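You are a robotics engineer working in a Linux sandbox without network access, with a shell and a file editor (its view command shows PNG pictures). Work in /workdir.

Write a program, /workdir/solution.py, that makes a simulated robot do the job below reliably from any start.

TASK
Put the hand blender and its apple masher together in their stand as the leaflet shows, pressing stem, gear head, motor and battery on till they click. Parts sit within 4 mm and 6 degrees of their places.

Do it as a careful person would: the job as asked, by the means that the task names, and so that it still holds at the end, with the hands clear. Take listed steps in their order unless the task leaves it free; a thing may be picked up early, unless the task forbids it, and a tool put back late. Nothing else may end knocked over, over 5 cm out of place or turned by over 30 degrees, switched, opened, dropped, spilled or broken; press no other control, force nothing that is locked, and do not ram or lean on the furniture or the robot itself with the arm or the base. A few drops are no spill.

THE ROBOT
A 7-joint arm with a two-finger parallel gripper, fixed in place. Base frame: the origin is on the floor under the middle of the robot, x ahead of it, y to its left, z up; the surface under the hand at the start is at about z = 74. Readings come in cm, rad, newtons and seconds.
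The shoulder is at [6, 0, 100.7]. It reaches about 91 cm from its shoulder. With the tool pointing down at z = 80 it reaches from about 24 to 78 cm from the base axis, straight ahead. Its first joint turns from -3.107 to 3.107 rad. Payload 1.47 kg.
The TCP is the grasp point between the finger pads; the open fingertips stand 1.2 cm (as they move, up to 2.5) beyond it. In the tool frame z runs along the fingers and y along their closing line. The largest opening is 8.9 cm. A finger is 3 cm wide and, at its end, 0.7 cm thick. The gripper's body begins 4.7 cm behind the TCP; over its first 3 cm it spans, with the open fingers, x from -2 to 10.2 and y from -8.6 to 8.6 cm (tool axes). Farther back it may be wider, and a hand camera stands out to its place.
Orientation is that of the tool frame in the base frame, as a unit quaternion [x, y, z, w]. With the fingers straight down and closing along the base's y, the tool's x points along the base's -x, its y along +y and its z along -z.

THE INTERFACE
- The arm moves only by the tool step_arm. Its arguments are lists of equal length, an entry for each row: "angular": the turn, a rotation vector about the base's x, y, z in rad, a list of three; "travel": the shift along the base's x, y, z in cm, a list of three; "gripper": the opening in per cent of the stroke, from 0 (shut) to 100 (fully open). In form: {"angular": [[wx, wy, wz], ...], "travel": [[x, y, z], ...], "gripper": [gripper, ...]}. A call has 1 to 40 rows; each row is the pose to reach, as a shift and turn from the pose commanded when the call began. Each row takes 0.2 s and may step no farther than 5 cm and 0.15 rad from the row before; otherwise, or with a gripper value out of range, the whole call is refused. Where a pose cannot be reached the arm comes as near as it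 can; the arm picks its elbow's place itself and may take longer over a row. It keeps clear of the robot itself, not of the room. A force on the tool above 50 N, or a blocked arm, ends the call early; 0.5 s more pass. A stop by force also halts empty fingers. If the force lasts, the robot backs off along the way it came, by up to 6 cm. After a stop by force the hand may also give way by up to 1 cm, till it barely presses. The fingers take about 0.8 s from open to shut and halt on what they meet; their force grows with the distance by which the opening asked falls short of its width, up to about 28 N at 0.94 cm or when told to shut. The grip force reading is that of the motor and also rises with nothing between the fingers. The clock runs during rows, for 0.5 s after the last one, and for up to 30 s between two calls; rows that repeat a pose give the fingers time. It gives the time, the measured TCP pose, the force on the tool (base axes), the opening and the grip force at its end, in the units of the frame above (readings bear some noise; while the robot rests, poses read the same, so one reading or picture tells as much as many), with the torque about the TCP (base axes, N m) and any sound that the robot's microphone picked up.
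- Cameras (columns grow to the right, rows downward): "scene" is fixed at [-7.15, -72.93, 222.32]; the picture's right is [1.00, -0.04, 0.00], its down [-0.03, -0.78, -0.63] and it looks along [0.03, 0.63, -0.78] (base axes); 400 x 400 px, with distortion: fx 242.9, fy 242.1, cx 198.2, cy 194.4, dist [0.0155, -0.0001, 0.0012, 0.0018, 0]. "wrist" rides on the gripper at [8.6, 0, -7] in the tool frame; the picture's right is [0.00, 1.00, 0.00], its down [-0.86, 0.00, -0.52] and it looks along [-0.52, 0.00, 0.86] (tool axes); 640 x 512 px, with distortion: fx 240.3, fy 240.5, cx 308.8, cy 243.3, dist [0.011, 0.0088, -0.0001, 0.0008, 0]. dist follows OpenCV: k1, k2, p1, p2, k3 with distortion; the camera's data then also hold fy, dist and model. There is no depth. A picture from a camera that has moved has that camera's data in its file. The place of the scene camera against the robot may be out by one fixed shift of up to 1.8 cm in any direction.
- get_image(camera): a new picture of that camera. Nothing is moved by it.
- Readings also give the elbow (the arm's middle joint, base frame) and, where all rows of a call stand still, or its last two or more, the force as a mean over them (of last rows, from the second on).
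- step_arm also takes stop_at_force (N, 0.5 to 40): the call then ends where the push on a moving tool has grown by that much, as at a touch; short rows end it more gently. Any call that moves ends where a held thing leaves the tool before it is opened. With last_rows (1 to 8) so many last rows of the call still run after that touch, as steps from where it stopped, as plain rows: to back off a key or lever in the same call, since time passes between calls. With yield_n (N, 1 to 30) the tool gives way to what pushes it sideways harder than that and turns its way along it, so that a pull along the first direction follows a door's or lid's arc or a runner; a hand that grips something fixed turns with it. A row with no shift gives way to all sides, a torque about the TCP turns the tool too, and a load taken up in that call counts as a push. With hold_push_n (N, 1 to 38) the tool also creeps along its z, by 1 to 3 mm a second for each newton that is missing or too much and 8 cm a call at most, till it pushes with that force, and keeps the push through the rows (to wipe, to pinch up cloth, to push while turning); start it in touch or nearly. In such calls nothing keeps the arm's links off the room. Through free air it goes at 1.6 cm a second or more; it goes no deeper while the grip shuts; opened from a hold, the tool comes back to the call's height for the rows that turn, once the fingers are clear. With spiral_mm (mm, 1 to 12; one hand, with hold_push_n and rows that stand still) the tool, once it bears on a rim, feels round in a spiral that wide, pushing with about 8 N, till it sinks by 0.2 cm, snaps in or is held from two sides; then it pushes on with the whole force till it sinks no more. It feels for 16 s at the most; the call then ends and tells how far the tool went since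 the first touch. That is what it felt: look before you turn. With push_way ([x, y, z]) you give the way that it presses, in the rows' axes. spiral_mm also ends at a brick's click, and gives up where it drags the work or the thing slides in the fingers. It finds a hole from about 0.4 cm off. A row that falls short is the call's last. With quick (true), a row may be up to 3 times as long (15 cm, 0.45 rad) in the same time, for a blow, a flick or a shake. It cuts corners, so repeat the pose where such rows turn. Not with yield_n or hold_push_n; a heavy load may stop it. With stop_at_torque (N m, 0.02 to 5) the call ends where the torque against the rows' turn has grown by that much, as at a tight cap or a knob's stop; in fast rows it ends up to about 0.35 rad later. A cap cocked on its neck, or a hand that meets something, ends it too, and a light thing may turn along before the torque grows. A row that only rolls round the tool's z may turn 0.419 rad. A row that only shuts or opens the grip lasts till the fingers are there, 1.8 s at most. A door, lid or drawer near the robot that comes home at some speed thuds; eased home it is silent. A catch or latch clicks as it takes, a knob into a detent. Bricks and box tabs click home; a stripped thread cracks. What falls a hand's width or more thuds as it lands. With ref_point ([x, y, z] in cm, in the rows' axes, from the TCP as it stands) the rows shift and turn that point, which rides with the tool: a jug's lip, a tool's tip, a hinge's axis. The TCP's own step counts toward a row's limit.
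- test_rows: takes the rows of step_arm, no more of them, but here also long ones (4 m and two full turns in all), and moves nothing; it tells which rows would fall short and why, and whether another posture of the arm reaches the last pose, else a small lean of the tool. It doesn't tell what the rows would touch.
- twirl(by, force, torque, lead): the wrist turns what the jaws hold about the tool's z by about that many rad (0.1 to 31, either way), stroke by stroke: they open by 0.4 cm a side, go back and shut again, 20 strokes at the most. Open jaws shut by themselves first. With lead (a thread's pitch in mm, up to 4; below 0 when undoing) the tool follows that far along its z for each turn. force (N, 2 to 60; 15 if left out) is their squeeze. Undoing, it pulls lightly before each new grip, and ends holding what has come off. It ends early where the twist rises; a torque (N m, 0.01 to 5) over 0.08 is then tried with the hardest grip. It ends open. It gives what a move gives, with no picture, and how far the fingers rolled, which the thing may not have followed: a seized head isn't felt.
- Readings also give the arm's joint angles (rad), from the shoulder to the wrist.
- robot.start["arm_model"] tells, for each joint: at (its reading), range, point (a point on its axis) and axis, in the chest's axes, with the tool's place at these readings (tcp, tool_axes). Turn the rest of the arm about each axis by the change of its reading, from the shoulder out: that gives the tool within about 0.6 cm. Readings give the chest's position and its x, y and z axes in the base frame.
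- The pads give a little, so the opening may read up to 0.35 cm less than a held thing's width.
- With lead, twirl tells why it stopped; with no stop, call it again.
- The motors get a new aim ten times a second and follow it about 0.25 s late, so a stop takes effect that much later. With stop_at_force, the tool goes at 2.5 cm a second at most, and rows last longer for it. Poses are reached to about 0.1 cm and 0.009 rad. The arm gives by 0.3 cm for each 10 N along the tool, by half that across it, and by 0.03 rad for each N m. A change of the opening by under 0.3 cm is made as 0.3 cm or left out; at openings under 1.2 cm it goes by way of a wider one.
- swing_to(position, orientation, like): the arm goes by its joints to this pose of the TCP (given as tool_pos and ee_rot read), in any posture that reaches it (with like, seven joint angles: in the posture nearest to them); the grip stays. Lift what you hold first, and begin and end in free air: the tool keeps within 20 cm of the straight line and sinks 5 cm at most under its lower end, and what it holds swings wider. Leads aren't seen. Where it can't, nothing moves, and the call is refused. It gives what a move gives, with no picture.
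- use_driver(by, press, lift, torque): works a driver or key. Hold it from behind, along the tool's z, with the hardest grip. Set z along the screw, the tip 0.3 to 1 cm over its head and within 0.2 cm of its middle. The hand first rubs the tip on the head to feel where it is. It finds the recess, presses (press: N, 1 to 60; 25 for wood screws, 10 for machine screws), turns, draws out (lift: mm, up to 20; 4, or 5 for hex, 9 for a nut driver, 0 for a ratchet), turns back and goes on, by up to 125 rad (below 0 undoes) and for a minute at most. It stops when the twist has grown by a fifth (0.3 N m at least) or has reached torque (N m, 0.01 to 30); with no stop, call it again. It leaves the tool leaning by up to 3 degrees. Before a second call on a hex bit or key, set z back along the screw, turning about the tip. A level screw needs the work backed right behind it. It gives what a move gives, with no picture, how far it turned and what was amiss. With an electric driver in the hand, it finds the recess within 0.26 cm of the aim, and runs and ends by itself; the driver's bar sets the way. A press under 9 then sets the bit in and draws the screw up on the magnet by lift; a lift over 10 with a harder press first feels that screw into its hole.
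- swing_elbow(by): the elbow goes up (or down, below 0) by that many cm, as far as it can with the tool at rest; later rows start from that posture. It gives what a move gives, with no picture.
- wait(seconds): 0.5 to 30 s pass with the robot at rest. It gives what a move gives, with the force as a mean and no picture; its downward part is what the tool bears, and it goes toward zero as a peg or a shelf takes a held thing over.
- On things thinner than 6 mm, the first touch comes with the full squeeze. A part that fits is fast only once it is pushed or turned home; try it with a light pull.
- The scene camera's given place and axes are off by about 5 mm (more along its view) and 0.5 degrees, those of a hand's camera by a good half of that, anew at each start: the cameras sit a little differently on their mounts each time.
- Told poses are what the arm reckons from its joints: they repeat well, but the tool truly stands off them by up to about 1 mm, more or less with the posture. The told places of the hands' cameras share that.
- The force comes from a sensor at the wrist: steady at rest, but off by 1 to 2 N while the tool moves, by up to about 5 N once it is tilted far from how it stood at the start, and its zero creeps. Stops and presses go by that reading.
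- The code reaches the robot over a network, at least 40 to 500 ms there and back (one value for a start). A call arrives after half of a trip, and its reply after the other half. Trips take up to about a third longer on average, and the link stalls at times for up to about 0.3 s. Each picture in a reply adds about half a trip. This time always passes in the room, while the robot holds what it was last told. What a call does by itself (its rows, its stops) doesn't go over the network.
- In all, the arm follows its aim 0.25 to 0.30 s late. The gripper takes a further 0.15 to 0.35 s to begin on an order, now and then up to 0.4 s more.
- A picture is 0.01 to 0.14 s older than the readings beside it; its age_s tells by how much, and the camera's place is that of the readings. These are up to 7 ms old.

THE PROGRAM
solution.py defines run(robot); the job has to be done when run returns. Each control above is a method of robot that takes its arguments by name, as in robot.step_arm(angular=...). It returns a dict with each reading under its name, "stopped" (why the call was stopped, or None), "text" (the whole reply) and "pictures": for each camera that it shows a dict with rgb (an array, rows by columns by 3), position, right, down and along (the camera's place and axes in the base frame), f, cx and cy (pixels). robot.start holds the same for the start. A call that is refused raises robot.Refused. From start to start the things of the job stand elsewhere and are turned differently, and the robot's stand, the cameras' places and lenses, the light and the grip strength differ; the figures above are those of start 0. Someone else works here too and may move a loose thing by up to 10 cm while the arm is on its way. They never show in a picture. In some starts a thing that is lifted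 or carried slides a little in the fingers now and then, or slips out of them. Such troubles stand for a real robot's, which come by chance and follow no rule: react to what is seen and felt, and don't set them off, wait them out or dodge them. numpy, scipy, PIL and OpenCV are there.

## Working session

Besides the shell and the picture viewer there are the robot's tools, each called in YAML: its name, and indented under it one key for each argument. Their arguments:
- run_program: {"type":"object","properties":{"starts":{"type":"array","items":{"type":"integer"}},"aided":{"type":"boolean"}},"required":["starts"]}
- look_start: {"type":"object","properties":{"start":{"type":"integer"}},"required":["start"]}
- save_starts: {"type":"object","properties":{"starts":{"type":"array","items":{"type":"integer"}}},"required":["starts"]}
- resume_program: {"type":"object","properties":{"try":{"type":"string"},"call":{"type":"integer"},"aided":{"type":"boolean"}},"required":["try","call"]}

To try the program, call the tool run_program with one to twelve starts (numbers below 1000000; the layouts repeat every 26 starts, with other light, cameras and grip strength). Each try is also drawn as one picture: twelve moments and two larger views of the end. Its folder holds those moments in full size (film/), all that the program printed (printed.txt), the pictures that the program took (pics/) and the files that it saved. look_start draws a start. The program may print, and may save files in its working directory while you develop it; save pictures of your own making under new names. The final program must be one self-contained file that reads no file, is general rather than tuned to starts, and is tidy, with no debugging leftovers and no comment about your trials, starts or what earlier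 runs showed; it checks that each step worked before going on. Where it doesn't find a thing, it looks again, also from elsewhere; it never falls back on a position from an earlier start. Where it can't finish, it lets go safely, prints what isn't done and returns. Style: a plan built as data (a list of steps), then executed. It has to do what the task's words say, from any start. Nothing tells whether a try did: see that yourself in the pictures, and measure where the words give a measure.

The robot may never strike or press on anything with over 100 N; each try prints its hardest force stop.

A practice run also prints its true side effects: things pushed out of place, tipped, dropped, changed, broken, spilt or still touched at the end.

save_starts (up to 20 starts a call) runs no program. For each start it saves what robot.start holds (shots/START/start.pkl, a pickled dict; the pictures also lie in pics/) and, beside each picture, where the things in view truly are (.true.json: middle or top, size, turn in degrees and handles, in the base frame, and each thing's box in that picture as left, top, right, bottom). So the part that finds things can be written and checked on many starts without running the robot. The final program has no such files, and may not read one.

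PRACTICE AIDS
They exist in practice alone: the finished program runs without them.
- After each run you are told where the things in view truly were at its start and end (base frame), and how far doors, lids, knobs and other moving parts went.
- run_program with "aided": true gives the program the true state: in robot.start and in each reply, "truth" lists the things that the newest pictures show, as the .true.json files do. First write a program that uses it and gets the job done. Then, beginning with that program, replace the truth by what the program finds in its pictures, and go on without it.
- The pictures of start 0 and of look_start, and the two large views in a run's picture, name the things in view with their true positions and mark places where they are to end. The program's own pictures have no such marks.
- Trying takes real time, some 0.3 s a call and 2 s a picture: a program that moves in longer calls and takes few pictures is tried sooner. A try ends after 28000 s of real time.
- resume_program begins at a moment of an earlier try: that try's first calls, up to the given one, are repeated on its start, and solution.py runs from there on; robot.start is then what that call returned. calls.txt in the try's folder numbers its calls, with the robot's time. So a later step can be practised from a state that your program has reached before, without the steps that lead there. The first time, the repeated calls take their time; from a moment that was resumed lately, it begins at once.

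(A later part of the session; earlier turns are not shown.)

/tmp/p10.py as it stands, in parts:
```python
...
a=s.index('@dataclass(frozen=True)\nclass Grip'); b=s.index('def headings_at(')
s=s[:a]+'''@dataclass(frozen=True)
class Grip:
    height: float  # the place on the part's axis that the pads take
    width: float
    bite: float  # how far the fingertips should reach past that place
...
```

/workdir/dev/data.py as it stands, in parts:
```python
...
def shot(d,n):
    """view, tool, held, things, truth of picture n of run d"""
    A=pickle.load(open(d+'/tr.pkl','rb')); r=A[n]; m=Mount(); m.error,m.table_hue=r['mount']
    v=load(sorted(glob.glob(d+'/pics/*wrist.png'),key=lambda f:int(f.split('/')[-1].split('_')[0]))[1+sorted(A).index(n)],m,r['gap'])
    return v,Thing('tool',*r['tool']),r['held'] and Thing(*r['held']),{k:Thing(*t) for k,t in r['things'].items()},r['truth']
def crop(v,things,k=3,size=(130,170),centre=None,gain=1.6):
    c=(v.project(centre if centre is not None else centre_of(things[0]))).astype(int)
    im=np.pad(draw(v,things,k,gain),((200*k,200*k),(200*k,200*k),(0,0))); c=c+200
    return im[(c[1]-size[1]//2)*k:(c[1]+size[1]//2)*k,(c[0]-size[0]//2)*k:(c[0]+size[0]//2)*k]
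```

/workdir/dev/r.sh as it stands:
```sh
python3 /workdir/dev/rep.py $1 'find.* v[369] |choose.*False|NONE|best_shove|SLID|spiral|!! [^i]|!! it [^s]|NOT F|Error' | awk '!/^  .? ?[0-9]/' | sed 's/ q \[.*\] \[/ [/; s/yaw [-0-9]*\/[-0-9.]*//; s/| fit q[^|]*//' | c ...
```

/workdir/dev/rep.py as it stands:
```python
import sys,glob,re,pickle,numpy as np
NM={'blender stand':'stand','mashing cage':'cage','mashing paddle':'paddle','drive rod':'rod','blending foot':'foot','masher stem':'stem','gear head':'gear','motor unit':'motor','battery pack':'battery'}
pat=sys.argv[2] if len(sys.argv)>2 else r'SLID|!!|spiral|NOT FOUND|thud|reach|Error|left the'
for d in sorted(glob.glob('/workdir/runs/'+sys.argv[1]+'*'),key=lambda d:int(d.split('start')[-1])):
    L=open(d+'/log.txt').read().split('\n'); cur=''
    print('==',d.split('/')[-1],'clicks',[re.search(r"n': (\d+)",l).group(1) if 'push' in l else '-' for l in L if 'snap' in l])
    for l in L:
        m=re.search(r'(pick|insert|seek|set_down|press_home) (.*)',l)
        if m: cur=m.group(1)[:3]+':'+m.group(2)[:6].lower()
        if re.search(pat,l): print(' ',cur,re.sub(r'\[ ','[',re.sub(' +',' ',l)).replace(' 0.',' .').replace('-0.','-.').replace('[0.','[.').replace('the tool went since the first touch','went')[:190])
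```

run_program:
  starts: [64,65,66,67,68,69,70,71,72,73,74,75]
  aided: true

```text
start 64: the program ran to its end; ended at 645 s after 251 calls; force stops 0; side effects: none; picture: runs/024_start64/film.png
truly, at the start (base frame, cm): blender stand middle [59.9, 5.2, 75.9], turned -98.0 degrees; mashing cage middle [55.2, -18.2, 75.8], turned 16.0 degrees; mashing paddle middle [62.6, 28.8, 75.7], turned 14.0 degrees; drive rod middle [40.0, -2.6, 78.7], turned 102.0 degrees; blending foot middle [45.7, 30.5, 81.0], turned -52.0 degrees; drive rod middle [41.2, -8.5, 78.7], turned 102.0 degrees; masher stem middle [68.8, -23.5, 79.6], turned 160.0 degrees; gear head middle [42.4, 8.7, 76.6], turned -157.0 degrees; motor unit middle [40.2, 18.0, 80.0], turned -105.0 degrees; battery pack middle [45.5, -18.3, 76.3], turned -96.0 degrees; rod holder middle [40.6, -5.5, 75.6], turned -78.0 degrees; screw band middle [41.8, 43.9, 75.0], turned 90.0 degrees; screw band middle [50.5, 43.3, 75.0], turned 90.0 degrees; screw band middle [59.2, 43.9, 75.0], turned 90.0 degrees; screw band middle [67.9, 43.3, 75.0], turned 90.0 degrees; glass lid middle [44.1, 53.3, 75.4], turned 90.0 degrees
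truly, at the end (base frame, cm): blender stand middle [59.9, 5.2, 75.9], turned -98.0 degrees; mashing cage middle [60.8, 10.3, 77.2], turned 38.0 degrees; blending foot middle [59.1, -0.7, 82.4], turned 170.0 degrees; masher stem middle [60.8, 10.3, 84.1], turned 162.0 degrees; gear head middle [60.8, 10.3, 90.7], turned 179.0 degrees; motor unit middle [59.1, -0.7, 93.9], turned -97.0 degrees; battery pack middle [59.1, -0.7, 101.1], turned -103.0 degrees; rod holder middle [40.5, -5.6, 75.6], turned -77.0 degrees
gear head: it slipped out of the fingers
foot: it slipped out of the fingers
The blender and the masher are assembled.
calls 251 t 644.4

start 65: the program ran to its end; ended at 1763 s after 466 calls; force stops 0; side effects: none; picture: runs/024_start65/film.png
truly, at the start (base frame, cm): blender stand middle [54.1, -2.4, 75.9], turned 175.0 degrees; mashing cage middle [36.9, -19.6, 75.8], turned -91.0 degrees; mashing paddle middle [37.4, 13.2, 75.7], turned -72.0 degrees; drive rod middle [33.9, -3.6, 78.7], turned 87.0 degrees; blending foot middle [61.4, 9.7, 81.0], turned 72.0 degrees; drive rod middle [33.5, -9.6, 78.7], turned 87.0 degrees; masher stem middle [59.4, -29.3, 79.6], turned -22.0 degrees; gear head middle [51.4, 24.1, 76.6], turned 12.0 degrees; motor unit middle [64.1, 24.7, 80.0], turned -115.0 degrees; battery pack middle [48.3, -31.4, 76.3], turned -69.0 degrees; screw band middle [36.8, 33.9, 75.0], turned 90.0 degrees; screw band middle [45.5, 33.3, 75.0], turned 90.0 degrees; glass lid middle [39.1, 43.3, 75.4], turned 90.0 degrees; glass lid middle [46.9, 43.3, 75.4], turned 90.0 degrees; screw band middle [54.2, 33.9, 75.0], turned 90.0 degrees; lid board middle [50.8, 43.3, 74.4], turned 90.0 degrees
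truly, at the end (base frame, cm): blender stand middle [54.1, -2.4, 75.9], turned 175.0 degrees; mashing cage middle [59.4, -2.8, 77.2], turned -93.0 degrees; mashing paddle middle [52.5, -6.0, 76.6], turned -141.0 degrees; drive rod middle [33.9, -3.6, 78.7], turned 87.0 degrees; blending foot middle [61.4, 9.7, 81.0], turned 72.0 degrees; drive rod middle [33.5, -9.6, 78.7], turned 87.0 degrees; masher stem middle [59.4, -29.3, 79.6], turned -22.0 degrees; gear head middle [51.4, 24.1, 76.6], turned 12.0 degrees; motor unit middle [64.1, 24.7, 80.0], turned -115.0 degrees; battery pack middle [48.3, -31.4, 76.3], turned -69.0 degrees; rod holder middle [33.7, -6.6, 75.6], turned -93.0 degrees
cage: it slipped out of the fingers
paddle: it has moved
paddle: it has moved
paddle: it slipped out of the fingers
The paddle could not be put in its place.
Not done: paddle onto cage, stem onto cage, first rod onto stem, gear head onto stem, foot onto stand, second rod onto foot, motor onto foot, battery onto motor
calls 466 t 1763.2

start 66: the program ran to its end; ended at 708 s after 310 calls; force stops 0; side effects: none; picture: runs/024_start66/film.png
truly, at the start (base frame, cm): blender stand middle [49.1, 5.1, 75.9], turned -159.0 degrees; mashing cage middle [49.1, -11.7, 75.8], turned 21.0 degrees; mashing paddle middle [30.4, 14.6, 75.7], turned 121.0 degrees; drive rod middle [30.1, -3.8, 78.7], turned 110.0 degrees; blending foot middle [47.1, 22.2, 81.0], turned 43.0 degrees; drive rod middle [32.2, -9.4, 78.7], turned 110.0 degrees; masher stem middle [52.8, -23.4, 79.6], turned 168.0 degrees; gear head middle [42.8, 30.4, 76.6], turned 174.0 degrees; motor unit middle [61.2, 19.7, 80.0], turned 76.0 degrees; battery pack middle [33.8, -20.8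, 76.3], turned 91.0 degrees; rod holder middle [31.1, -6.6, 75.6], turned -70.0 degrees; leaflet middle [75.7, 4.6, 87.3], turned -90.0 degrees
truly, at the end (base frame, cm): blender stand middle [49.1, 5.1, 75.9], turned -159.0 degrees; mashing cage middle [54.0, 7.0, 77.2], turned -43.0 degrees; blending foot middle [43.8, 3.0, 82.4], turned -147.0 degrees; masher stem middle [54.0, 7.0, 84.1], turned -161.0 degrees; gear head middle [54.0, 7.0, 90.7], turned 157.0 degrees; motor unit middle [43.8, 3.0, 93.9], turned -159.0 degrees; battery pack middle [43.8, 3.0, 101.1], turned 81.0 degrees; rod holder middle [31.1, -6.6, 75.6], turned -70.0 degrees
paddle: it slipped out of the fingers
stem: it slipped out of the fingers
foot: it slipped out of the fingers
motor: it slipped out of the fingers
motor: it slipped out of the fingers
The blender and the masher are assembled.
calls 310 t 708.2

start 67: the program ran to its end; ended at 959 s after 378 calls; force stops 0; side effects: none; picture: runs/024_start67/film.png
truly, at the start (base frame, cm): blender stand middle [56.1, -0.9, 75.9], turned -153.0 degrees; mashing cage middle [50.6, -23.3, 75.8], turned 163.0 degrees; mashing paddle middle [48.1, 22.4, 75.7], turned 22.0 degrees; drive rod middle [38.2, 1.6, 78.7], turned 69.0 degrees; blending foot middle [61.8, 27.9, 81.0], turned -157.0 degrees; drive rod middle [36.1, -4.0, 78.7], turned 69.0 degrees; masher stem middle [63.1, -24.1, 79.6], turned 158.0 degrees; gear head middle [58.1, 18.5, 76.6], turned 120.0 degrees; motor unit middle [38.0, 16.7, 80.0], turned -168.0 degrees; battery pack middle [41.0, -23.5, 76.3], turned -173.0 degrees; screw band middle [36.8, 38.9, 75.0], turned 90.0 degrees; glass lid middle [39.1, 48.3, 75.4],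 turned 90.0 degrees; screw band middle [45.5, 38.3, 75.0], turned 90.0 degrees; glass lid middle [46.9, 48.3, 75.4], turned 90.0 degrees; screw band middle [54.2, 38.9, 75.0], turned 90.0 degrees; lid board middle [50.8, 48.3, 74.4], turned 90.0 degrees
truly, at the end (base frame, cm): blender stand middle [56.1, -0.9, 75.9], turned -153.0 degrees; mashing cage middle [60.9, 1.4, 77.2], turned 162.0 degrees; blending foot middle [51.0, -3.5, 82.4], turned -156.0 degrees; masher stem middle [60.9, 1.4, 84.1], turned 108.0 degrees; gear head middle [60.9, 1.4, 90.7], turned 179.0 degrees; motor unit middle [51.0, -3.5, 93.9], turned -152.0 degrees; battery pack middle [51.0, -3.5, 101.1], turned -167.0 degrees; rod holder middle [37.1, -1.2, 75.6], turned -111.0 degrees
cage: it slipped out of the fingers
paddle: it slipped out of the fingers
stem: it slipped out of the fingers
gear head: it slipped out of the fingers
foot: it slipped out of the fingers
The blender and the masher are assembled.
calls 378 t 958.8

start 68: the program ran to its end; ended at 512 s after 222 calls; force stops 0; side effects: none; picture: runs/024_start68/film.png
truly, at the start (base frame, cm): blender stand middle [55.8, 6.2, 75.9], turned -52.0 degrees; mashing cage middle [43.4, -11.6, 75.8], turned 87.0 degrees; mashing paddle middle [38.3, 15.1, 75.7], turned -21.0 degrees; drive rod middle [35.1, 1.5, 78.7], turned 86.0 degrees; blending foot middle [59.9, 24.0, 81.0], turned -31.0 degrees; drive rod middle [34.7, -4.5, 78.7], turned 86.0 degrees; masher stem middle [62.1, -17.6, 79.6], turned -106.0 degrees; gear head middle [57.9, 33.8, 76.6], turned 123.0 degrees; motor unit middle [35.5, 25.7, 80.0], turned 31.0 degrees; battery pack middle [40.3, -21.5, 76.3], turned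 -71.0 degrees; rod holder middle [34.9, -1.5, 75.6], turned -94.0 degrees; screw band middle [36.8, 43.9, 75.0], turned 90.0 degrees; screw band middle [45.5, 43.3, 75.0], turned 90.0 degrees; screw band middle [54.2, 43.9, 75.0], turned 90.0 degrees
truly, at the end (base frame, cm): blender stand middle [55.8, 6.2, 75.9], turned -52.0 degrees; mashing cage middle [52.7, 10.4, 77.2], turned 104.0 degrees; blending foot middle [59.3, 1.6, 82.4], turned -127.0 degrees; masher stem middle [52.7, 10.4, 84.1], turned -101.0 degrees; gear head middle [52.7, 10.4, 90.7], turned 125.0 degrees; motor unit middle [59.3, 1.6, 93.9], turned -44.0 degrees; battery pack middle [59.3, 1.6, 101.1], turned -67.0 degrees; rod holder middle [34.9, -1.5, 75.6], turned -94.0 degrees
cage: it slipped out of the fingers
foot: it slipped out of the fingers
The blender and the masher are assembled.
calls 222 t 512.0

start 69: the program ran to its end; ended at 831 s after 337 calls; force stops 0; side effects: hb foot on the floor; picture: runs/024_start69/film.png
truly, at the start (base frame, cm): blender stand middle [44.2, -12.7, 75.9], turned -100.0 degrees; mashing cage middle [44.0, 8.9, 75.8], turned -94.0 degrees; drive rod middle [32.5, -9.8, 78.7], turned 86.0 degrees; blending foot middle [46.3, 22.5, 81.0], turned -91.0 degrees; drive rod middle [32.2, -15.8, 78.7], turned 86.0 degrees; masher stem middle [46.4, -31.4, 79.6], turned 115.0 degrees; gear head middle [57.0, 7.7, 76.6], turned 152.0 degrees; motor unit middle [57.2, -2.2, 80.0], turned -76.0 degrees; battery pack middle [56.2, -12.3, 76.3], turned -115.0 degrees; rod holder middle [32.4, -12.8, 75.6], turned -94.0 degrees; leaflet middle [74.1, -8.1, 87.3], turned -84.0 degrees
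truly, at the end (base frame, cm): blender stand middle [44.2, -12.7, 75.9], turned -100.0 degrees; mashing cage middle [45.2, -7.6, 77.2], turned -88.0 degrees; blending foot middle [27.6, -24.5, 2.5], turned -141.0 degrees; drive rod middle [30.7, -16.8, 78.8], turned 73.0 degrees; masher stem middle [45.2, -7.6, 84.1], turned -163.0 degrees; gear head middle [45.2, -7.6, 90.7], turned -70.0 degrees; motor unit middle [56.9, 18.2, 80.0], turned -76.0 degrees; battery pack middle [62.0, -12.3, 76.4], turned -88.0 degrees; screw band middle [31.8, 33.9, 75.0], turned 90.0 degrees; screw band middle [40.5, 33.3, 75.0], turned 90.0 degrees; glass lid middle [34.1, 43.3, 75.4], turned 90.0 degrees
stem: it slipped out of the fingers
stem: the stem is not where it was
stem: the stem is not where it was
gear head: it slipped out of the fingers
gear head: the gear head is not where it was
gear head: it slipped out of the fingers
foot: it slipped out of the fingers
foot: the hand cannot get at it
foot: it has moved
foot: it has moved
foot: it has moved
foot: it has moved
foot: it has moved
foot: it has moved
The foot could not be put in its place.
Not done: foot onto stand, second rod onto foot, motor onto foot, battery onto motor
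calls 337 t 831.0

start 70: the program ran to its end; ended at 615 s after 233 calls; force stops 0; side effects: none; picture: runs/024_start70/film.png
truly, at the start (base frame, cm): blender stand middle [73.6, 20.7, 75.9], turned 113.0 degrees; mashing cage middle [62.9, -6.6, 75.8], turned 110.0 degrees; mashing paddle middle [58.7, 16.8, 75.7], turned -67.0 degrees; drive rod middle [52.2, 8.7, 78.7], turned 89.0 degrees; blending foot middle [51.4, 36.0, 81.0], turned -131.0 degrees; drive rod middle [52.0, 2.7, 78.7], turned 89.0 degrees; masher stem middle [77.6, -7.2, 79.6], turned -169.0 degrees; gear head middle [63.0, 40.1, 76.6], turned 90.0 degrees; motor unit middle [52.2, 27.3, 80.0], turned -86.0 degrees; battery pack middle [51.1, -15.7, 76.3], turned -15.0 degrees; screw band middle [51.8, 48.9, 75.0], turned 90.0 degrees; screw band middle [60.5, 48.3, 75.0], turned 90.0 degrees; glass lid middle [54.1, 58.3, 75.4], turned 90.0 degrees; glass lid middle [61.9, 58.3, 75.4], turned 90.0 degrees
truly, at the end (base frame, cm): blender stand middle [73.6, 20.7, 75.9], turned 113.0 degrees; mashing cage middle [75.7, 16.0, 77.2], turned 95.0 degrees; blending foot middle [71.3, 26.1, 82.4], turned -88.0 degrees; masher stem middle [75.7, 16.0, 84.1], turned -160.0 degrees; gear head middle [75.7, 16.0, 90.7], turned 120.0 degrees; motor unit middle [71.3, 26.1, 93.9], turned 113.0 degrees; battery pack middle [71.3, 26.1, 101.1], turned -34.0 degrees; rod holder middle [52.1, 5.7, 75.6], turned -91.0 degrees
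paddle: it slipped out of the fingers
stem: the arm does not reach there
stem: the arm does not reach there
stem: the arm does not reach there
stem: the arm does not reach there
gear head: it slipped out of the fingers
The blender and the masher are assembled.
calls 233 t 614.5

start 71: the program ran to its end; ended at 456 s after 199 calls; force stops 0; side effects: none; picture: runs/024_start71/film.png
truly, at the start (base frame, cm): blender stand middle [49.7, 7.3, 75.9], turned -82.0 degrees; mashing cage middle [46.4, -19.3, 75.8], turned 168.0 degrees; mashing paddle middle [60.6, 34.5, 75.7], turned 156.0 degrees; drive rod middle [34.9, 8.3, 78.7], turned 115.0 degrees; blending foot middle [62.5, 22.4, 81.0], turned 173.0 degrees; drive rod middle [37.4, 2.9, 78.7], turned 115.0 degrees; masher stem middle [59.9, -17.0, 79.6], turned -85.0 degrees; gear head middle [53.3, 24.1, 76.6], turned 33.0 degrees; motor unit middle [39.5, 28.1, 80.0], turned 131.0 degrees; battery pack middle [35.2, -12.2, 76.3], turned -126.0 degrees; rod holder middle [36.1, 5.6, 75.6], turned -65.0 degrees; leaflet middle [80.3, 10.4, 87.3], turned -87.0 degrees
truly, at the end (base frame, cm): blender stand middle [49.7, 7.3, 75.9], turned -82.0 degrees; mashing cage middle [49.1, 12.4, 77.2], turned 176.0 degrees; blending foot middle [50.7, 1.6, 82.4], turned 109.0 degrees; masher stem middle [49.1, 12.4, 84.1], turned -81.0 degrees; gear head middle [49.1, 12.4, 90.7], turned 0.0 degrees; motor unit middle [50.7, 1.6, 93.9], turned -84.0 degrees; battery pack middle [50.7, 1.6, 101.1], turned -132.0 degrees; rod holder middle [36.1, 5.6, 75.6], turned -65.0 degrees
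cage: it slipped out of the fingers
paddle: it slipped out of the fingers
The blender and the masher are assembled.
calls 199 t 455.5

start 72: the program ran to its end; ended at 465 s after 213 calls; force stops 0; side effects: none; picture: runs/024_start72/film.png
truly, at the start (base frame, cm): blender stand middle [65.2, -0.4, 75.9], turned -90.0 degrees; mashing cage middle [49.7, -8.2, 75.8], turned 84.0 degrees; mashing paddle middle [42.5, 3.5, 75.7], turned 132.0 degrees; drive rod middle [53.1, 7.2, 78.7], turned 91.0 degrees; blending foot middle [71.7, 28.2, 81.0], turned -172.0 degrees; drive rod middle [53.2, 1.2, 78.7], turned 91.0 degrees; masher stem middle [70.9, -23.1, 79.6], turned 179.0 degrees; gear head middle [68.5, 19.5, 76.6], turned -13.0 degrees; motor unit middle [51.5, 21.9, 80.0], turned -158.0 degrees; battery pack middle [40.4, -15.9, 76.3], turned 56.0 degrees; rod holder middle [53.2, 4.2, 75.6], turned -89.0 degrees
truly, at the end (base frame, cm): blender stand middle [65.2, -0.4, 75.9], turned -90.0 degrees; mashing cage middle [65.4, 4.8, 77.2], turned 88.0 degrees; blending foot middle [65.1, -6.1, 82.4], turned 129.0 degrees; masher stem middle [65.4, 4.8, 84.1], turned -165.0 degrees; gear head middle [65.4, 4.8, 90.7], turned -17.0 degrees; motor unit middle [65.1, -6.1, 93.9], turned -91.0 degrees; battery pack middle [65.1, -6.1, 101.1], turned 52.0 degrees; rod holder middle [53.2, 4.2, 75.6], turned -89.0 degrees
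paddle: it slipped out of the fingers
paddle: it has moved
paddle: it has moved
stem: it slipped out of the fingers
The blender and the masher are assembled.
calls 213 t 464.6

start 73: the program ran to its end; ended at 748 s after 309 calls; force stops 0; side effects: none; picture: runs/024_start73/film.png
truly, at the start (base frame, cm): blender stand middle [51.8, -10.3, 75.9], turned -97.0 degrees; mashing cage middle [39.6, -30.1, 75.8], turned 170.0 degrees; mashing paddle middle [38.4, -4.2, 75.7], turned 92.0 degrees; drive rod middle [40.2, -11.5, 78.7], turned 60.0 degrees; blending foot middle [61.0, 13.0, 81.0], turned -79.0 degrees; drive rod middle [37.1, -16.6, 78.7], turned 60.0 degrees; masher stem middle [61.9, -29.2, 79.6], turned -11.0 degrees; gear head middle [65.1, -2.9, 76.6], turned -171.0 degrees; motor unit middle [52.1, 17.8, 80.0], turned -45.0 degrees; battery pack middle [64.3, -14.9, 76.3], turned 136.0 degrees; screw band middle [36.8, 28.9, 75.0], turned 90.0 degrees; screw band middle [45.5, 28.3, 75.0], turned 90.0 degrees; glass lid middle [39.1, 38.3, 75.4], turned 90.0 degrees; glass lid middle [46.9, 38.3, 75.4], turned 90.0 degrees; screw band middle [54.2, 28.9, 75.0], turned 90.0 degrees; lid board middle [50.8, 38.3, 74.4], turned 90.0 degrees
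truly, at the end (base frame, cm): blender stand middle [51.8, -10.3, 75.9], turned -97.0 degrees; mashing cage middle [52.6, -5.1, 77.2], turned 171.0 degrees; blending foot middle [51.1, -16.1, 82.4], turned -85.0 degrees; masher stem middle [52.6, -5.1, 84.1], turned -6.0 degrees; gear head middle [52.6, -5.1, 90.7], turned 66.0 degrees; motor unit middle [51.1, -16.1, 93.9], turned -97.0 degrees; battery pack middle [51.1, -16.1, 101.1], turned 134.0 degrees; rod holder middle [38.6, -14.1, 75.6], turned -120.0 degrees
paddle: it slipped out of the fingers
gear head: it slipped out of the fingers
motor: it slipped out of the fingers
The blender and the masher are assembled.
calls 309 t 747.9

start 74: the program ran to its end; ended at 456 s after 213 calls; force stops 0; side effects: none; picture: runs/024_start74/film.png
truly, at the start (base frame, cm): blender stand middle [48.1, -0.1, 75.9], turned -8.0 degrees; mashing cage middle [62.4, -33.5, 75.8], turned 138.0 degrees; mashing paddle middle [58.4, 15.1, 75.7], turned 84.0 degrees; drive rod middle [32.3, -6.7, 78.7], turned 89.0 degrees; blending foot middle [47.2, 17.6, 81.0], turned -178.0 degrees; drive rod middle [32.3, -12.7, 78.7], turned 89.0 degrees; masher stem middle [50.6, -22.9, 79.6], turned 4.0 degrees; gear head middle [38.1, 14.0, 76.6], turned -146.0 degrees; motor unit middle [30.8, 0.8, 80.0], turned 59.0 degrees; battery pack middle [38.6, -25.1, 76.3], turned 84.0 degrees; screw band middle [40.5, 33.3, 75.0], turned 90.0 degrees; screw band middle [49.2, 33.9, 75.0], turned 90.0 degrees; screw band middle [31.8, 33.9, 75.0], turned 90.0 degrees; glass lid middle [41.9, 43.3, 75.4], turned 90.0 degrees; screw band middle [57.9, 33.3, 75.0], turned 90.0 degrees; glass lid middle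 [34.1, 43.3, 75.4], turned 90.0 degrees
truly, at the end (base frame, cm): blender stand middle [48.1, -0.2, 75.9], turned -8.0 degrees; mashing cage middle [43.1, 0.7, 77.2], turned 116.0 degrees; blending foot middle [53.8, -1.0, 82.4], turned 174.0 degrees; masher stem middle [43.1, 0.7, 84.1], turned -1.0 degrees; gear head middle [43.1, 0.7, 90.7], turned 167.0 degrees; motor unit middle [53.8, -1.0, 93.9], turned -8.0 degrees; battery pack middle [53.8, -1.0, 101.1], turned 84.0 degrees; rod holder middle [32.2, -9.7, 75.6], turned -90.0 degrees
cage: it slipped out of the fingers
paddle: it slipped out of the fingers
paddle: it slipped out of the fingers
The blender and the masher are assembled.
calls 213 t 456.1

start 75: the program ran to its end; ended at 889 s after 369 calls; force stops 0; side effects: can band was pushed out of place; hb foot was dropped, not set down; hb motor was dropped, not set down; hb gear was dropped, not set down; picture: runs/024_start75/film.png
truly, at the start (base frame, cm): blender stand middle [63.7, -13.1, 75.9], turned -94.0 degrees; mashing cage middle [51.1, -36.0, 75.8], turned -72.0 degrees; mashing paddle middle [75.8, -10.7, 75.7], turned 6.0 degrees; drive rod middle [48.9, -12.1, 78.7], turned 71.0 degrees; blending foot middle [68.5, 11.7, 81.0], turned 28.0 degrees; drive rod middle [47.0, -17.8, 78.7], turned 71.0 degrees; masher stem middle [80.0, -36.2, 79.6], turned -132.0 degrees; gear head middle [50.6, -2.0, 76.6], turned 154.0 degrees; motor unit middle [58.9, 5.7, 80.0], turned 163.0 degrees; battery pack middle [49.0, -26.3, 76.3], turned -107.0 degrees; screw band middle [46.8, 28.9, 75.0], turned 90.0 degrees; screw band middle [55.5, 28.3, 75.0], turned 90.0 degrees; screw band middle [64.2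, 28.9, 75.0], turned 90.0 degrees; glass lid middle [49.1, 38.3, 75.4], turned 90.0 degrees; glass lid middle [56.9, 38.3, 75.4], turned 90.0 degrees; rod holder middle [48.0, -14.9, 75.6], turned -109.0 degrees
truly, at the end (base frame, cm): blender stand middle [63.7, -13.1, 75.9], turned -94.0 degrees; mashing cage middle [64.2, -7.9, 77.2], turned -74.0 degrees; blending foot middle [63.4, -18.8, 82.4], turned 37.0 degrees; masher stem middle [64.2, -7.9, 84.1], turned 177.0 degrees; gear head middle [64.2, -7.9, 90.7], turned 63.0 degrees; motor unit middle [63.4, -18.8, 93.9], turned -95.0 degrees; battery pack middle [63.4, -18.8, 101.1], turned -70.0 degrees; rod holder middle [47.8, -15.0, 75.6], turned -108.0 degrees
cage: it slipped out of the fingers
paddle: it slipped out of the fingers
gear head: it slipped out of the fingers
foot: it slipped out of the fingers
motor: it slipped out of the fingers
The blender and the masher are assembled.
calls 369 t 889.4
```

```bash
cd /workdir; for s in 64 66 67 73 75; do echo == $s; grep -E "left the tool|thud" runs/024_start$s/log.txt | cut -c1-150; done; sh dev/r.sh 024_start75 | head -30; grep -n "does not reach" -B3 runs/024_start70/log.txt | cut -c1-330 | head -24
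```

```text
== 64
 87  217.7   . step_ {} [55.78, 17.37, 97.04] F [0.0, -0.5, 0.1] gap 5.54  FORCED the held thing left the tool 
146  377.7   . step_ {} [51.29, 12.95, 94.39] F [-0.2, -0.1, 0.0] gap 5.4  FORCED the held thing left the tool 
== 66
 42  102.0   . step_ {} [46.81, 11.68, 86.45] F [0.0, 0.1, 0.3] gap 2.88  FORCED the held thing left the tool 
 72  170.8   . step_ {} [50.85, 10.82, 95.13] F [-0.1, -0.1, 0.1] gap 4.95  FORCED the held thing left the tool 
160  372.7   . step_ {} [46.74, 12.28, 102.7] F [-0.3, -0.2, 0.1] gap 5.28  FORCED the held thing left the tool 
237  552.0   . step_ {} [60.54, 18.56, 91.54] F [0.0, -0.4, -0.3] gap 5.95  FORCED the held thing left the tool 
260  602.4   . step_ {} [60.69, 18.63, 89.03] F [-0.1, -0.3, -0.5] gap 0.33 row 5: the held thing left the tool; the commande 
== 67
 30   85.8   . step_ {} [51.73, -20.7, 84.78] F [-0.2, 0.3, -0.3] gap 8.89  FORCED the held thing left the tool 
 62  153.0   . step_ {} [49.96, 10.87, 85.08] F [0.0, 0.2, -0.1] gap 3.0  FORCED the held thing left the tool 
 94  228.1   . step_ {} [60.63, 1.19, 90.7] F [-0.2, -0.2, 0.0] gap 4.95  FORCED the held thing left the tool 
168  407.5   . step_ {} [60.81, 1.26, 96.62] F [0.0, -0.1, 0.2] gap 5.54  FORCED the held thing left the tool 
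250  619.9   . step_ {} [58.19, 11.39, 104.53] F [-0.1, -0.3, -0.2] gap 5.38  FORCED the held thing left the tool 
== 73
 44  118.1   . step_ {} [40.88, -5.23, 87.23] F [0.0, 0.2, 0.2] gap 2.88  FORCED the held thing left the tool 
105  255.5   . step_ {} [63.38, -3.99, 91.4] F [-0.1, 0.1, 0.1] gap 5.6  FORCED the held thing left the tool 
219  528.3   . step_ {} [50.12, 10.73, 84.85] F [-0.2, -0.7, 0.6] gap 5.96  FORCED the held thing left the tool 
== 75
 30   83.1   . step_ {} [62.36, -5.42, 87.72] F [0.1, 0.2, -0.1] gap 8.88  FORCED the held thing left the tool 
 62  150.5   . step_ {} [64.06, -7.88, 83.92] F [-0.1, 0.1, 0.4] gap 2.95  FORCED the held thing left the tool 
109  254.7   . step_ {} [65.28, 0.71, 97.05] F [-0.2, -0.3, 0.3] gap 5.52  FORCED the held thing left the tool 
166  393.3   . step_ {} [57.44, -12.78, 100.21] F [-0.2, -0.6, 0.3] gap 5.16  FORCED the held thing left the tool 
268  645.6   . step_ {} [57.27, -4.2, 103.66] F [0.0, -0.4, 0.1] gap 6.05  FORCED the held thing left the tool 
== 024_start75 clicks ['28', '18', '28', '18']
  see:cage  38 98.0 find battery v3 q .49 [42.83 -23.65 74. ] ax [. . 1.] err [-.07 -.25 . ] tilt .0/0 [3.1s]
  see:cage  38 98.0 find cage v3 q .83 [61.15 -8.54 76.76] ax [. . 1.] err [.05 .06 .06] tilt .0/0 [3.6s]
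  see:paddle  70 165.5 find paddle v3 q .65 [64.12 -7.84 75.83] ax [. . 1.] err [.05 .07 .03] tilt .0/0  [5.8s]
  see:gear h 117 269.4 find gear head v3 q .76 [37.32 1.64 75.91] ax [.99 -.05 .1 ] err [.02 -. -.01] tilt 84.0/90 [4.3s]
  see:gear h 123 289.1 find gear head v3 q .76 [37.45 1.58 76.13] ax [1. -.05 .02] err [.18 -.05 -.02] tilt 89.0/90 [3.9s]
  see:gear h 123 289.1 choose_grasp [40.91 1.41 76.89 -2.81 -20. ] h 3.2 o 6.3 seat False [4.3s]
  see:gear h 142 337.0 find gear head v3 q .79 [48.55 12.33 74. ] ax [. . 1.] err [.05 .03 . ] tilt .0/0 [3.7s]
  see:foot 174 409.9 find foot v3 q .60 [51.62 -12.61 80.39] ax [-.93 .1 -.35] err [.12 .01 -.03] tilt 110.8/112 [4.1s]
  see:foot 180 429.7 find foot v3 q .55 [51.67 -12.59 80.53] ax [-.93 .1 -.36] err [.18 .01 .08] tilt 111.0/112 [4.1s]
  see:foot 180 429.7 choose_grasp [41.28 -11.5 77.98 -5.99 10. ] h 12.05 o 6.2 seat False [1.0s]
  see:foot 199 481.1 find foot v3 q .49 [58.71 -28.6 77.16] ax [-.9 -.43 -.08] err [.22 .16 .07] tilt 94.8/95 [3.3s]
  see:foot 205 496.5 find foot v3 q .47 [58.71 -28.62 77.14] ax [-.9 -.43 -.09] err [.22 .14 .03] tilt 94.9/95 [4.0s]
  see:foot 205 496.5 choose_grasp [47.2 -34.09 76.98 25.42 40. ] h 12.05 o 6.2 seat False [6.2s]
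  see:motor 276 661.1 find motor v3 NOT FOUND [3.6s]
  see:motor 288 685.5 find motor v9 q .76 [48.96 27.33 76.51] ax [.98 .22 -. ] err [.13 .08 .08] tilt 90.2/90  [12.9s]
  see:motor 294 715.0 find motor v3 q .71 [48.97 27.32 76.45] ax [.98 .22 -. ] err [.14 .07 .05] tilt 90.0/90  [4.4s]
  see:motor 306 741.0 choose_grasp [57.64 29.29 77. 12.91 -20. ] h 8.6 o 6.8 seat False [7.6s]
  see:motor 325 789.9 find motor v3 q .70 [55.48 19.93 74. ] ax [. . 1.] err [-.02 .03 . ] tilt .0/0  [4.5s]
67- 68  187.3 choose_grasp [ 77.49  -7.2   83.81 -28.79  15.  ] h 9.3 o 5.8 seat True q [ 0.36  1.14 -0.42  0.65  0.4   1.4   1.94] [0.6s]
68- 68  187.3 pick STEM
69- 69  190.6  . step_ {} [75.37, 15.91, 90.1] F [0.1, 0.1, -0.2] gap 5.76  {'out of reach, approached as far as the arm can': 'row 2 (row 2: the arm is stretched; short by 3.0 cm and 0.0 rad)'}
70: 69  190.6  !! the arm does not reach there
71- 69  190.6 choose_grasp [ 77.49  -7.2   83.81 -28.79  15.  ] h 9.3 o 5.8 seat True q [ 0.28  1.16 -0.24  0.45  0.23  1.54  2.01] [0.5s]
72- 69  190.6 pick STEM
73- 70  192.3  . step_ {} [75.26, 15.96, 90.49] F [0.2, 0.0, 0.0] gap 5.76  {'out of reach, approached as far as the arm can': 'row 1 (row 1: the arm is stretched; short by 2.4 cm and 0.0 rad)'}
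74: 70  192.3  !! the arm does not reach there
75- 70  192.3 choose_grasp [ 77.49  -7.2   83.81 -28.79  15.  ] h 9.3 o 5.8 seat True q [ 0.28  1.15 -0.24  0.44  0.23  1.55  2.01] [0.5s]
76- 70  192.3 pick STEM
77- 71  194.1  . step_ {} [75.07, 15.89, 91.23] F [0.8, 0.3, 0.3] gap 5.76  {'out of reach, approached as far as the arm can': 'row 1 (row 1: the arm is stretched; short by 1.7 cm and 0.0 rad)'}
78: 71  194.1  !! the arm does not reach there
79- 71  194.1 choose_grasp [ 77.49  -7.2   83.81 -28.79  15.  ] h 9.3 o 5.8 seat True q [ 0.27  1.18 -0.24  0.37  0.23  1.59  2.02] [0.6s]
80- 71  194.1 pick STEM
81- 72  195.9  . step_ {} [74.97, 15.78, 91.53] F [0.1, 0.1, 0.0] gap 5.76  {'out of reach, approached as far as the arm can': 'row 1 (row 1: the arm is stretched; short by 1.5 cm and 0.0 rad)'}
82: 72  195.9  !! the arm does not reach there
```

```bash
cd /workdir && sh dev/r.sh 024_start65 | head -30; sh dev/r.sh 024_start69 | head -60
```

```text
== 024_start65 clicks []
  see:cage  38 112.7 find cage v3 q .79 [42.97 -11.39 74. ] ax [. . 1.] err [-.03 .01 . ] tilt .0/0 [3.4s]
  pic:paddle  58 163.5 !! it has moved
  pic:paddle  60 169.7 !! it has moved
  see:paddle  76 208.8 find paddle v3 q .83 [52.7 -5.26 77.6 ] ax [.82 -.4 -.4 ] err [.5 .55 .42] tilt 113.5/113  [5.8s]
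  see:paddle  82 231.6 find paddle v3 q .75 [52.71 -5.26 77.59] ax [.83 -.39 -.4 ] err [.51 .57 .41] tilt 113.7/113  [5.0s]
  see:paddle  84 242.4 choose_grasp paddle NONE [.7s]
  see:paddle  84 242.4 best_shove [49.96 -7.03 79.48 109.53 45. ] by [9.93 -4.73] [10.5s]
  see:paddle  95 286.9 find paddle v3 q .80 [52.71 -5.23 77.61] ax [.83 -.4 -.39] err [.52 .59 .45] tilt 113.1/113  [5.2s]
  see:paddle 101 309.0 find paddle v3 q .76 [52.72 -5.25 77.64] ax [.82 -.39 -.41] err [.52 .59 .45] tilt 114.2/113  [5.5s]
  see:paddle 101 309.0 choose_grasp paddle NONE [.8s]
  see:paddle 101 309.0 best_shove [49.08 -7.85 78.95 64.71 45. ] by [9.95 -4.7 ] [10.2s]
  see:paddle 118 382.6 choose_grasp paddle NONE [.8s]
  see:paddle 118 382.6 best_shove [49.99 -7.02 79.48 109.57 45. ] by [9.93 -4.72] [10.0s]
  see:paddle 135 453.7 choose_grasp paddle NONE [.8s]
  see:paddle 135 453.7 best_shove [49.1 -7.88 78.95 64.88 45. ] by [9.96 -4.67] [9.8s]
  see:paddle 152 526.0 best_shove [51.85 -10.18 78.29 19.72 -12. ] by [1.71 3.62] [10.1s]
  see:paddle 169 595.2 best_shove [53.16 -1.38 79.87 -.04 -30. ] by [-. -7.] [10.1s]
  see:paddle 188 676.0 best_shove [51.14 -10.03 78.03 -75.36 . ] by [2.02 3.45] [10.2s]
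  see:paddle 206 742.3 best_shove [49.29 -1.69 79.64 -41.44 45. ] by [8.25 -7.28] [10.1s]
  see:paddle 223 807.7 best_shove [49.27 -1.68 79.64 -41.55 45. ] by [8.23 -7.3 ] [10.5s]
  see:paddle 240 873.0 best_shove [49.26 -1.7 79.64 -41.2 45. ] by [8.28 -7.25] [10.7s]
  see:paddle 259 950.3 best_shove [49.3 -3.29 79.48 18.6 45. ] by [3.51 -10.43] [10.7s]
  see:paddle 276 1015.0 best_shove [49.49 -3.82 79.48 63.55 45. ] by [3.5 -10.43] [10.1s]
  see:paddle 293 1081.3 best_shove [49.26 -1.71 79.64 -41.36 45. ] by [8.26 -7.27] [10.5s]
  see:paddle 310 1152.0 best_shove [49.85 -8.58 79.32 -131.37 -30. ] by [2.64 3. ] [10.0s]
  see:paddle 327 1216.8 best_shove [49.22 -4.6 79.48 93.56 45. ] by [8.25 -7.28] [10.1s]
  see:paddle 344 1282.8 best_shove [49.33 -3.23 79.48 18.8 45. ] by [3.54 -10.41] [10.3s]
  see:paddle 361 1351.4 best_shove [54.83 -9.18 79.45 -26.46 -30. ] by [-1.27 3.79] [9.6s]
  see:paddle 378 1419.7 best_shove [49.1 -3.39 79.87 -112.25 -30. ] by [4.25 -10.14] [9.1s]
== 024_start69 clicks ['18', '28']
  see:stem  64 139.7 find stem v3 NOT FOUND [4.1s]
  see:stem  76 163.4 find stem v9 q .45 [64.67 1.81 79.33] ax [-.04 .88 -.47] err [12.93 11.75 -6.07] tilt 118.2/41 [11.3s]
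  see:stem  82 190.3 find stem v3 q .35 [68.22 -.69 85.73] ax [-.29 .08 -.95] err [15.07 4.65 -2.43] tilt 162.6/41 [4.4s]
  see:stem  82 190.3 choose_grasp [66.72 -.29 85.37 165.32 -20. ] h .8 o 8.9 seat False [1.5s]
  pic:stem  84 200.1 find stem v1 NOT FOUND 
  pic:stem  84 200.1 !! the stem is not where it was
  see:stem  90 213.9 find stem v3 q .52 [48.76 -6.07 79.13] ax [-.83 -.43 -.36] err [-7.48 -3.65 -5.62] tilt 110.9/41 [3.2s]
  see:stem  96 229.8 choose_grasp [52.25 -3.93 78.63 -156.5 . ] h 5.5 o 5.2 seat False [1.8s]
  pic:stem  98 242.9 find stem v1 NOT FOUND 
  pic:stem  98 242.9 !! the stem is not where it was
  see:stem 104 256.2 choose_grasp [52.92 -4.31 86.23 22.6 -20. ] h 9.3 o 5.8 seat False [2.3s]
  see:gear h 169 392.2 find gear head v3 q .80 [50.62 -4.58 78.23] ax [.71 .61 -.36] err [.15 .17 -.16] tilt 111.3/118 [3.8s]
  see:gear h 175 408.8 find gear head v3 q .81 [50.72 -4.62 78.56] ax [.67 .6 -.44] err [.14 .11 -.05] tilt 116.3/118 [4.0s]
  see:gear h 175 408.8 choose_grasp gear head NONE [.5s]
  see:gear h 177 418.2 choose_grasp [57.54 -2.09 83.22 19.67 . ] h 8.6 o 6.8 seat False [2.3s]
  see:motor 196 462.2 find motor v3 q .68 [56.96 18.23 74. ] ax [. . 1.] err [.06 .03 . ] tilt .0/0  [4.2s]
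  see:motor 196 462.2 choose_grasp [53.05 -2.53 77.85 41.83 -20. ] h 3.2 o 6.3 seat False [5.2s]
  pic:gear h 198 478.0 find gear head v1 NOT FOUND 
  pic:gear h 198 478.0 find gear head v1 NOT FOUND 
  pic:gear h 198 478.0 !! the gear head is not where it was
  see:gear h 204 492.2 find gear head v3 q .75 [52.71 -9.26 76.35] ax [.76 .65 -.03] err [.16 .12 .08] tilt 91.5/90 [3.3s]
  see:gear h 210 507.7 find gear head v3 q .71 [52.73 -9.26 76.35] ax [.75 .66 -. ] err [.18 .13 .15] tilt 90.1/90 [3.6s]
  see:gear h 212 518.0 choose_grasp gear head NONE [.5s]
  see:gear h 212 518.0 choose_grasp [56.32 -12.26 77.88 -51.69 . ] h 3.0 o 6.8 seat False [.9s]
  see:batter 228 552.7 find battery v3 q .74 [59.77 -12.38 76.22] ax [1. .03 .02] err [.21 -. -.14] tilt 89.1/90 [3.6s]
  see:batter 234 570.3 find battery v3 q .69 [59.76 -12.36 76.39] ax [1. .02 .02] err [.21 -.01 .03] tilt 89.0/90 [3.5s]
  see:batter 234 570.3 choose_grasp [55.36 -6.96 78.04 41.02 -10. ] h 3.2 o 6.3 seat False [3.3s]
  see:gear h 253 619.9 find gear head v3 q .74 [56.77 -25.02 74. ] ax [. . 1.] err [.07 .08 . ] tilt .0/0 [3.2s]
  see:foot 286 690.0 find foot v3 q .50 [64.8 -1.21 80.27] ax [-.05 .92 -.4 ] err [36.83 29.8 74.96] tilt 113.4/95 [4.1s]
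  see:foot 292 707.9 find foot v3 NOT FOUND [3.7s]
  see:foot 294 717.3 choose_grasp foot NONE [.7s]
  see:foot 294 717.3 best_shove none 
  see:foot 294 717.3 !! the hand cannot get at it
  see:foot 300 731.1 find foot v3 NOT FOUND [3.0s]
  see:foot 312 754.0 find foot v9 q .47 [53.65 53.71 77.79] ax [-.94 .07 -.32] err [19.35 78.7 72.99] tilt 108.9/95 [10.7s]
  see:foot 320 793.6 choose_grasp [53.3 59.92 77.22 99.99 70. ] h 5.6 o 4.3 seat False [1.9s]
  pic:foot 324 803.8 !! it has moved
  pic:foot 328 811.9 !! it has moved
  pic:foot 330 815.7 !! it has moved
  pic:foot 332 818.7 !! it has moved
```

```bash
cd /workdir && awk '$1>=84 && $1<=195' runs/024_start65/log.txt | grep -E "step_|best_shove" | cut -c1-150; python3 - <<'E'
exec(open('dev/data.py').read())
d='runs/024_start65'
ims=[]
for k in (72,74,76,78,80,82):
    v,tool,h,things,tr=shot(d,k)
    t=shot(d,84)[3]['paddle']
    ims.append(crop(v,[t],2,(200,170),gain=1.3))
Image.fromarray(np.vstack([np.hstack(ims[:3]),np.hstack(ims[3:])])).save('/tmp/a.png')
E
sed -n 125,261p src/a_shapes.py
```

```text
 84  242.4  best_shove [ 49.96  -7.03  79.48 109.53  45.  ] by [ 9.93 -4.73] [10.5s]
 87  263.9  . step_ {'stop_at_force': 4.0} [50.02, -7.03, 79.5] F [-0.2, 0.1, 0.8] gap 0.0  
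 88  270.5  . step_ {'stop_at_force': 5.0} [59.89, -11.73, 79.42] F [-0.2, 0.3, 0.0] gap 0.0  
101  309.0  best_shove [49.08 -7.85 78.95 64.71 45.  ] by [ 9.95 -4.7 ] [10.2s]
104  337.0  . step_ {'stop_at_force': 4.0} [49.07, -7.87, 78.99] F [-0.2, 0.7, -0.3] gap 0.0  
105  343.6  . step_ {'stop_at_force': 5.0} [59.0, -12.54, 78.98] F [-0.3, 0.4, -0.4] gap 0.0  
118  382.6  best_shove [ 49.99  -7.02  79.48 109.57  45.  ] by [ 9.93 -4.72] [10.0s]
121  408.6  . step_ {'stop_at_force': 4.0} [50.03, -7.05, 79.52] F [-0.3, 0.5, -0.1] gap 0.0  
122  415.2  . step_ {'stop_at_force': 5.0} [59.95, -11.69, 79.55] F [-0.2, 0.5, -0.2] gap 0.0  
135  453.7  best_shove [49.1  -7.88 78.95 64.88 45.  ] by [ 9.96 -4.67] [9.8s]
138  480.6  . step_ {'stop_at_force': 4.0} [49.09, -7.88, 79.01] F [-0.5, 0.5, -0.3] gap 0.0  
139  487.1  . step_ {'stop_at_force': 5.0} [59.07, -12.57, 78.91] F [-0.5, 0.4, -0.3] gap 0.0  
152  526.0  best_shove [ 51.85 -10.18  78.29  19.72 -12.  ] by [1.71 3.62] [10.1s]
155  553.8  . step_ {'stop_at_force': 4.0} [51.84, -10.17, 78.23] F [-0.3, 0.6, -0.1] gap 0.0  
156  556.4  . step_ {'stop_at_force': 5.0} [52.88, -7.95, 78.35] F [-0.3, 0.2, 0.3] gap 0.0 row 8: the force on the tool changed by as much a 
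169  595.2  best_shove [ 53.16  -1.38  79.87  -0.04 -30.  ] by [-0. -7.] [10.1s]
172  623.4  . step_ {'stop_at_force': 4.0} [53.16, -1.35, 79.92] F [0.1, 0.8, 1.5] gap 0.0  
173  625.0  . step_ {'stop_at_force': 5.0} [53.17, -1.9, 79.93] F [0.4, -1.5, 0.4] gap 0.0 row 3: the force on the tool changed by as much a 
188  676.0  best_shove [ 51.14 -10.03  78.03 -75.36   0.  ] by [2.02 3.45] [10.2s]
192  703.0  . step_ {'stop_at_force': 4.0} [51.14, -9.96, 78.04] F [-0.1, 0.4, 0.1] gap 0.0  
193  706.0  . step_ {'stop_at_force': 5.0} [52.88, -7.13, 78.16] F [-0.6, 0.0, 0.4] gap 0.0 row 10: the force on the tool changed by as much  
        nearest, half = -(p * ray)[:, :2].sum(1) / flat, self.r.max() / np.sqrt(flat)
        ends = (self.z[[0, -1], None] - p[:, 2]) / ray[:, 2]
        first = np.maximum(np.maximum(nearest - half, ends.min(0)), 0.1)
        last = np.minimum(nearest + half, ends.max(0))
        hidden = last > first
        t = first[hidden, None] + (last - first)[hidden, None] * np.linspace(0, 1, 30) ** 1.5
        q = p[hidden, None] + t[..., None] * ray[hidden, None]
        hidden[hidden] = (np.hypot(q[..., 0], q[..., 1]) < np.interp(q[..., 2], self.z, self.r) - 0.02).any(1)
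        if self.bore:
            r, floor = self.bore
            mouth = p + ray * ends[1][:, None]
            hidden &= ~((np.hypot(p[:, 0], p[:, 1]) < self.r[-1] - 0.02) & (p[:, 2] > floor - 0.02)
                        & (np.hypot(mouth[:, 0], mouth[:, 1]) < r + 0.02) & (ray[:, 2] > 0))
        return hidden


class Box:
    """A box between two corners, turned by rot about its thing's origin."""

    def __init__(self, low, high, colour="any", rot=np.eye(3)):
        self.low, self.high = np.minimum(low, high), np.maximum(low, high)
        self.colour, self.rot = colour, rot
        self.corners = np.array(list(product(*zip(self.low, self.high)))) @ rot.T
        self.lines = [spread(self.corners[i], self.corners[i | bit], 0.7)
                      for bit in (1, 2, 4) for i in range(8) if not i & bit]

    def edges(self, eye):
        lines = [line for line in self.lines if len(line) > 2]
        return (np.vstack([(line[1:] + line[:-1]) / 2 for line in lines]),
                np.vstack([unit(np.diff(line, axis=0)) for line in lines]))

    def surface(self, step=0.5):
        grid = np.stack(np.meshgrid(*map(spread, self.low, self.high, [step] * 3)), -1).reshape(-1, 3)
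        grid = grid[((grid == self.low) | (grid == self.high)).any(1)]
        return grid @ self.rot.T, np.array([self.colour] * len(grid))

    def contains(self, points):
        p = points @ self.rot
        return ((p > self.low) & (p < self.high)).all(-1)

    def hides(self, points, eye):
        p, ray = points @ self.rot, (eye - points) @ self.rot + 1e-9
        a, b = (self.low + 0.02 - p) / ray, (self.high - 0.02 - p) / ray
        return np.maximum(np.minimum(a, b).max(1), 0) < np.minimum(np.maximum(a, b).min(1), 1)


BIG_RING, SMALL_RING, PLATE = -5.2, 5.8, 1.4
SHAPES = {
    "stand": [
        Box((-10.9, -5.4, 0), (10.9, 5.4, PLATE), "slate"),
        Lathe([(4.65, PLATE, "slate"), (4.65, 2.6, "slate")], [(4.65, 2.6), (4.15, 2.55)], (4.15, PLATE), BIG_RING),
        Lathe([(3.65, PLATE, "slate"), (3.65, 3.8, "slate")], [(3.65, 3.8), (3.15, 3.75)], (3.15, PLATE), SMALL_RING)],
    "holder": [Box((-5, -2.5, 0), (5, 2.5, 3.2), "wood")],
    "leaflet": [Box((0, -21, -0.3), (32.4, 21, 0), "paper", about_y(-55 * DEG))],
    "cage": [Lathe([(4, 0, "cream"), (4, 3.6, "cream")], [(4, 0), (4, 3.6), (3.78, 3.6), (0.28, 2)], (3.78, 0.4))],
    "paddle": [Lathe([(0.9, 0, "green"), (0.9, 3.4, "green")], [(0.9, 3.4), (0.5, 3.4)])]
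    + [Box((0.8, -0.14, 0), (3.35, 0.14, 1.35), "green", about_z(k * 120 * DEG)) for k in range(3)],
    "stem": [Lathe([(3.65, 0, "cream"), (3.7, 0.6, "cream"), (4, 0.6, "cream"), (4, 0.95, "cream"),
                    (1.66, 2.33, "cream"), (1.3, 3.3, "cream"), (1.9, 8.85, "cream"), (1.9, 9.8, "cream"),
                    (1.4, 9.8, "cream"), (1.4, 11.3, "cream")],
                   [(4, 0.95), (1.9, 9.8), (1.4, 11.3), (0.42, 11.3)])],
    "rod": [Lathe([(0.1, 0, "any"), (0.33, 0.2, "any"), (0.33, 7.27, "black"), (0.68, 7.27, "black"),
                   (0.68, 8.5, "black")], [(0.33, 0.2), (0.68, 7.27), (0.68, 8.5)])],
    "gear head": [Lathe([(2.17, 0, "green"), (2.17, 4.5, "green"), (2.03, 4.68, "green"), (0.65, 4.68, "black"),
                         (0.65, 5.2, "black")], [(2.17, 0), (2.03, 4.68), (0.65, 5.2)])],
    "foot": [Lathe([(2.9, 0, "any"), (3, 0.2, "any"), (3, 1.2, "any"), (2.7, 2.4, "steel"), (1.9, 3.3, "steel"),
                    (1.05, 4.2, "any"), (1.18, 6.85, "any"), (2.09, 11.45, "any"), (2.09, 12.65, "steel"),
                    (1.4, 12.65, "steel"), (1.4, 14.1, "steel")],
                   [(3, 0.2), (2.09, 12.65), (1.4, 14.1), (0.42, 14.1)])],
    "motor": [Lathe([(2.38, 0, "black"), (2.4, 0.97, "any"), (2.41, 6.62, "black"), (2.41, 10, "any"),
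                     (2.38, 10.4, "steel"), (2.23, 10.62, "steel"), (1.56, 10.62, "black"), (1.56, 12, "black")],
                    [(2.38, 0), (2.4, 0.97), (2.41, 6.62), (2.41, 10), (1.56, 10.62), (1.56, 12)])],
    "battery": [Lathe([(2.38, 0, "black"), (2.4, 2, "any"), (2.4, 2.45, "black"), (2.4, 4.1, "black"),
                       (2.22, 4.45, "black"), (1.7, 4.7, "black")],
                      [(2.38, 0), (2.4, 2), (2.4, 2.45), (2.22, 4.45)])],
}


@lru_cache(None)
def surface_of(kind):
    return tuple(map(np.concatenate, zip(*(solid.surface() for solid in SHAPES[kind]))))


@dataclass(eq=False)
class Thing:
    """A shape at a pose; pos is the middle of its underside."""
    kind: str
    pos: np.ndarray
    rot: np.ndarray = field(default_factory=lambda: np.eye(3))

    def world(self, points):
        return np.asarray(points) @ self.rot.T + self.pos

    def local(self, points):
        return (points - self.pos) @ self.rot

    def relative(self, thing):
        """The other thing, with its pose given in this one's axes."""
        return Thing(thing.kind, self.local(thing.pos), self.rot.T @ thing.rot)

    def absolute(self, thing):
        """The reverse of relative."""
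        return Thing(thing.kind, self.world(thing.pos), self.rot @ thing.rot)

    @property
    def tilt(self):
        return np.arccos(np.clip(self.rot[2, 2], -1, 1))

    def cloud(self):
        return self.world(surface_of(self.kind)[0])

    def hides(self, points, eye):
        points, eye = self.local(points), self.local(eye)
        return np.any([solid.hides(points, eye) for solid in SHAPES[self.kind]], 0)

    def edges(self, eye):
        """Points and tangents of the edges that the thing turns toward eye."""
        points, tangents = map(np.vstack, zip(*(solid.edges(self.local(eye)) for solid in SHAPES[self.kind])))
        points = self.world(points)
        seen = ~self.hides(points, eye)
        return points[seen], tangents[seen] @ self.rot.T


STROKE = 8.9


def fingertip(gap):
    """How far the fingertips stand beyond the TCP; their linkage swings them forward as they shut."""
    return np.sqrt(5.5 ** 2 - (3.55 - (STROKE - gap) / 2) ** 2) - 3.0


@lru_cache(None)
def finger_boxes(gap):
    tip, y = fingertip(gap), gap / 2
    sections = [(1.5, 0.9, tip - 1.5, tip), (1.5, 1.5, tip - 4, tip - 1.5), (1.9, 4.1, -7.7, tip - 4)]
    return [Box((-half, side * y, back), (half, side * (y + thick), front))
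            for side in (-1, 1) for half, thick, back, front in sections]Traceback (most recent call last):
  File "<stdin>", line 6, in <module>
  File "<string>", line 31, in shot
KeyError: 84
```

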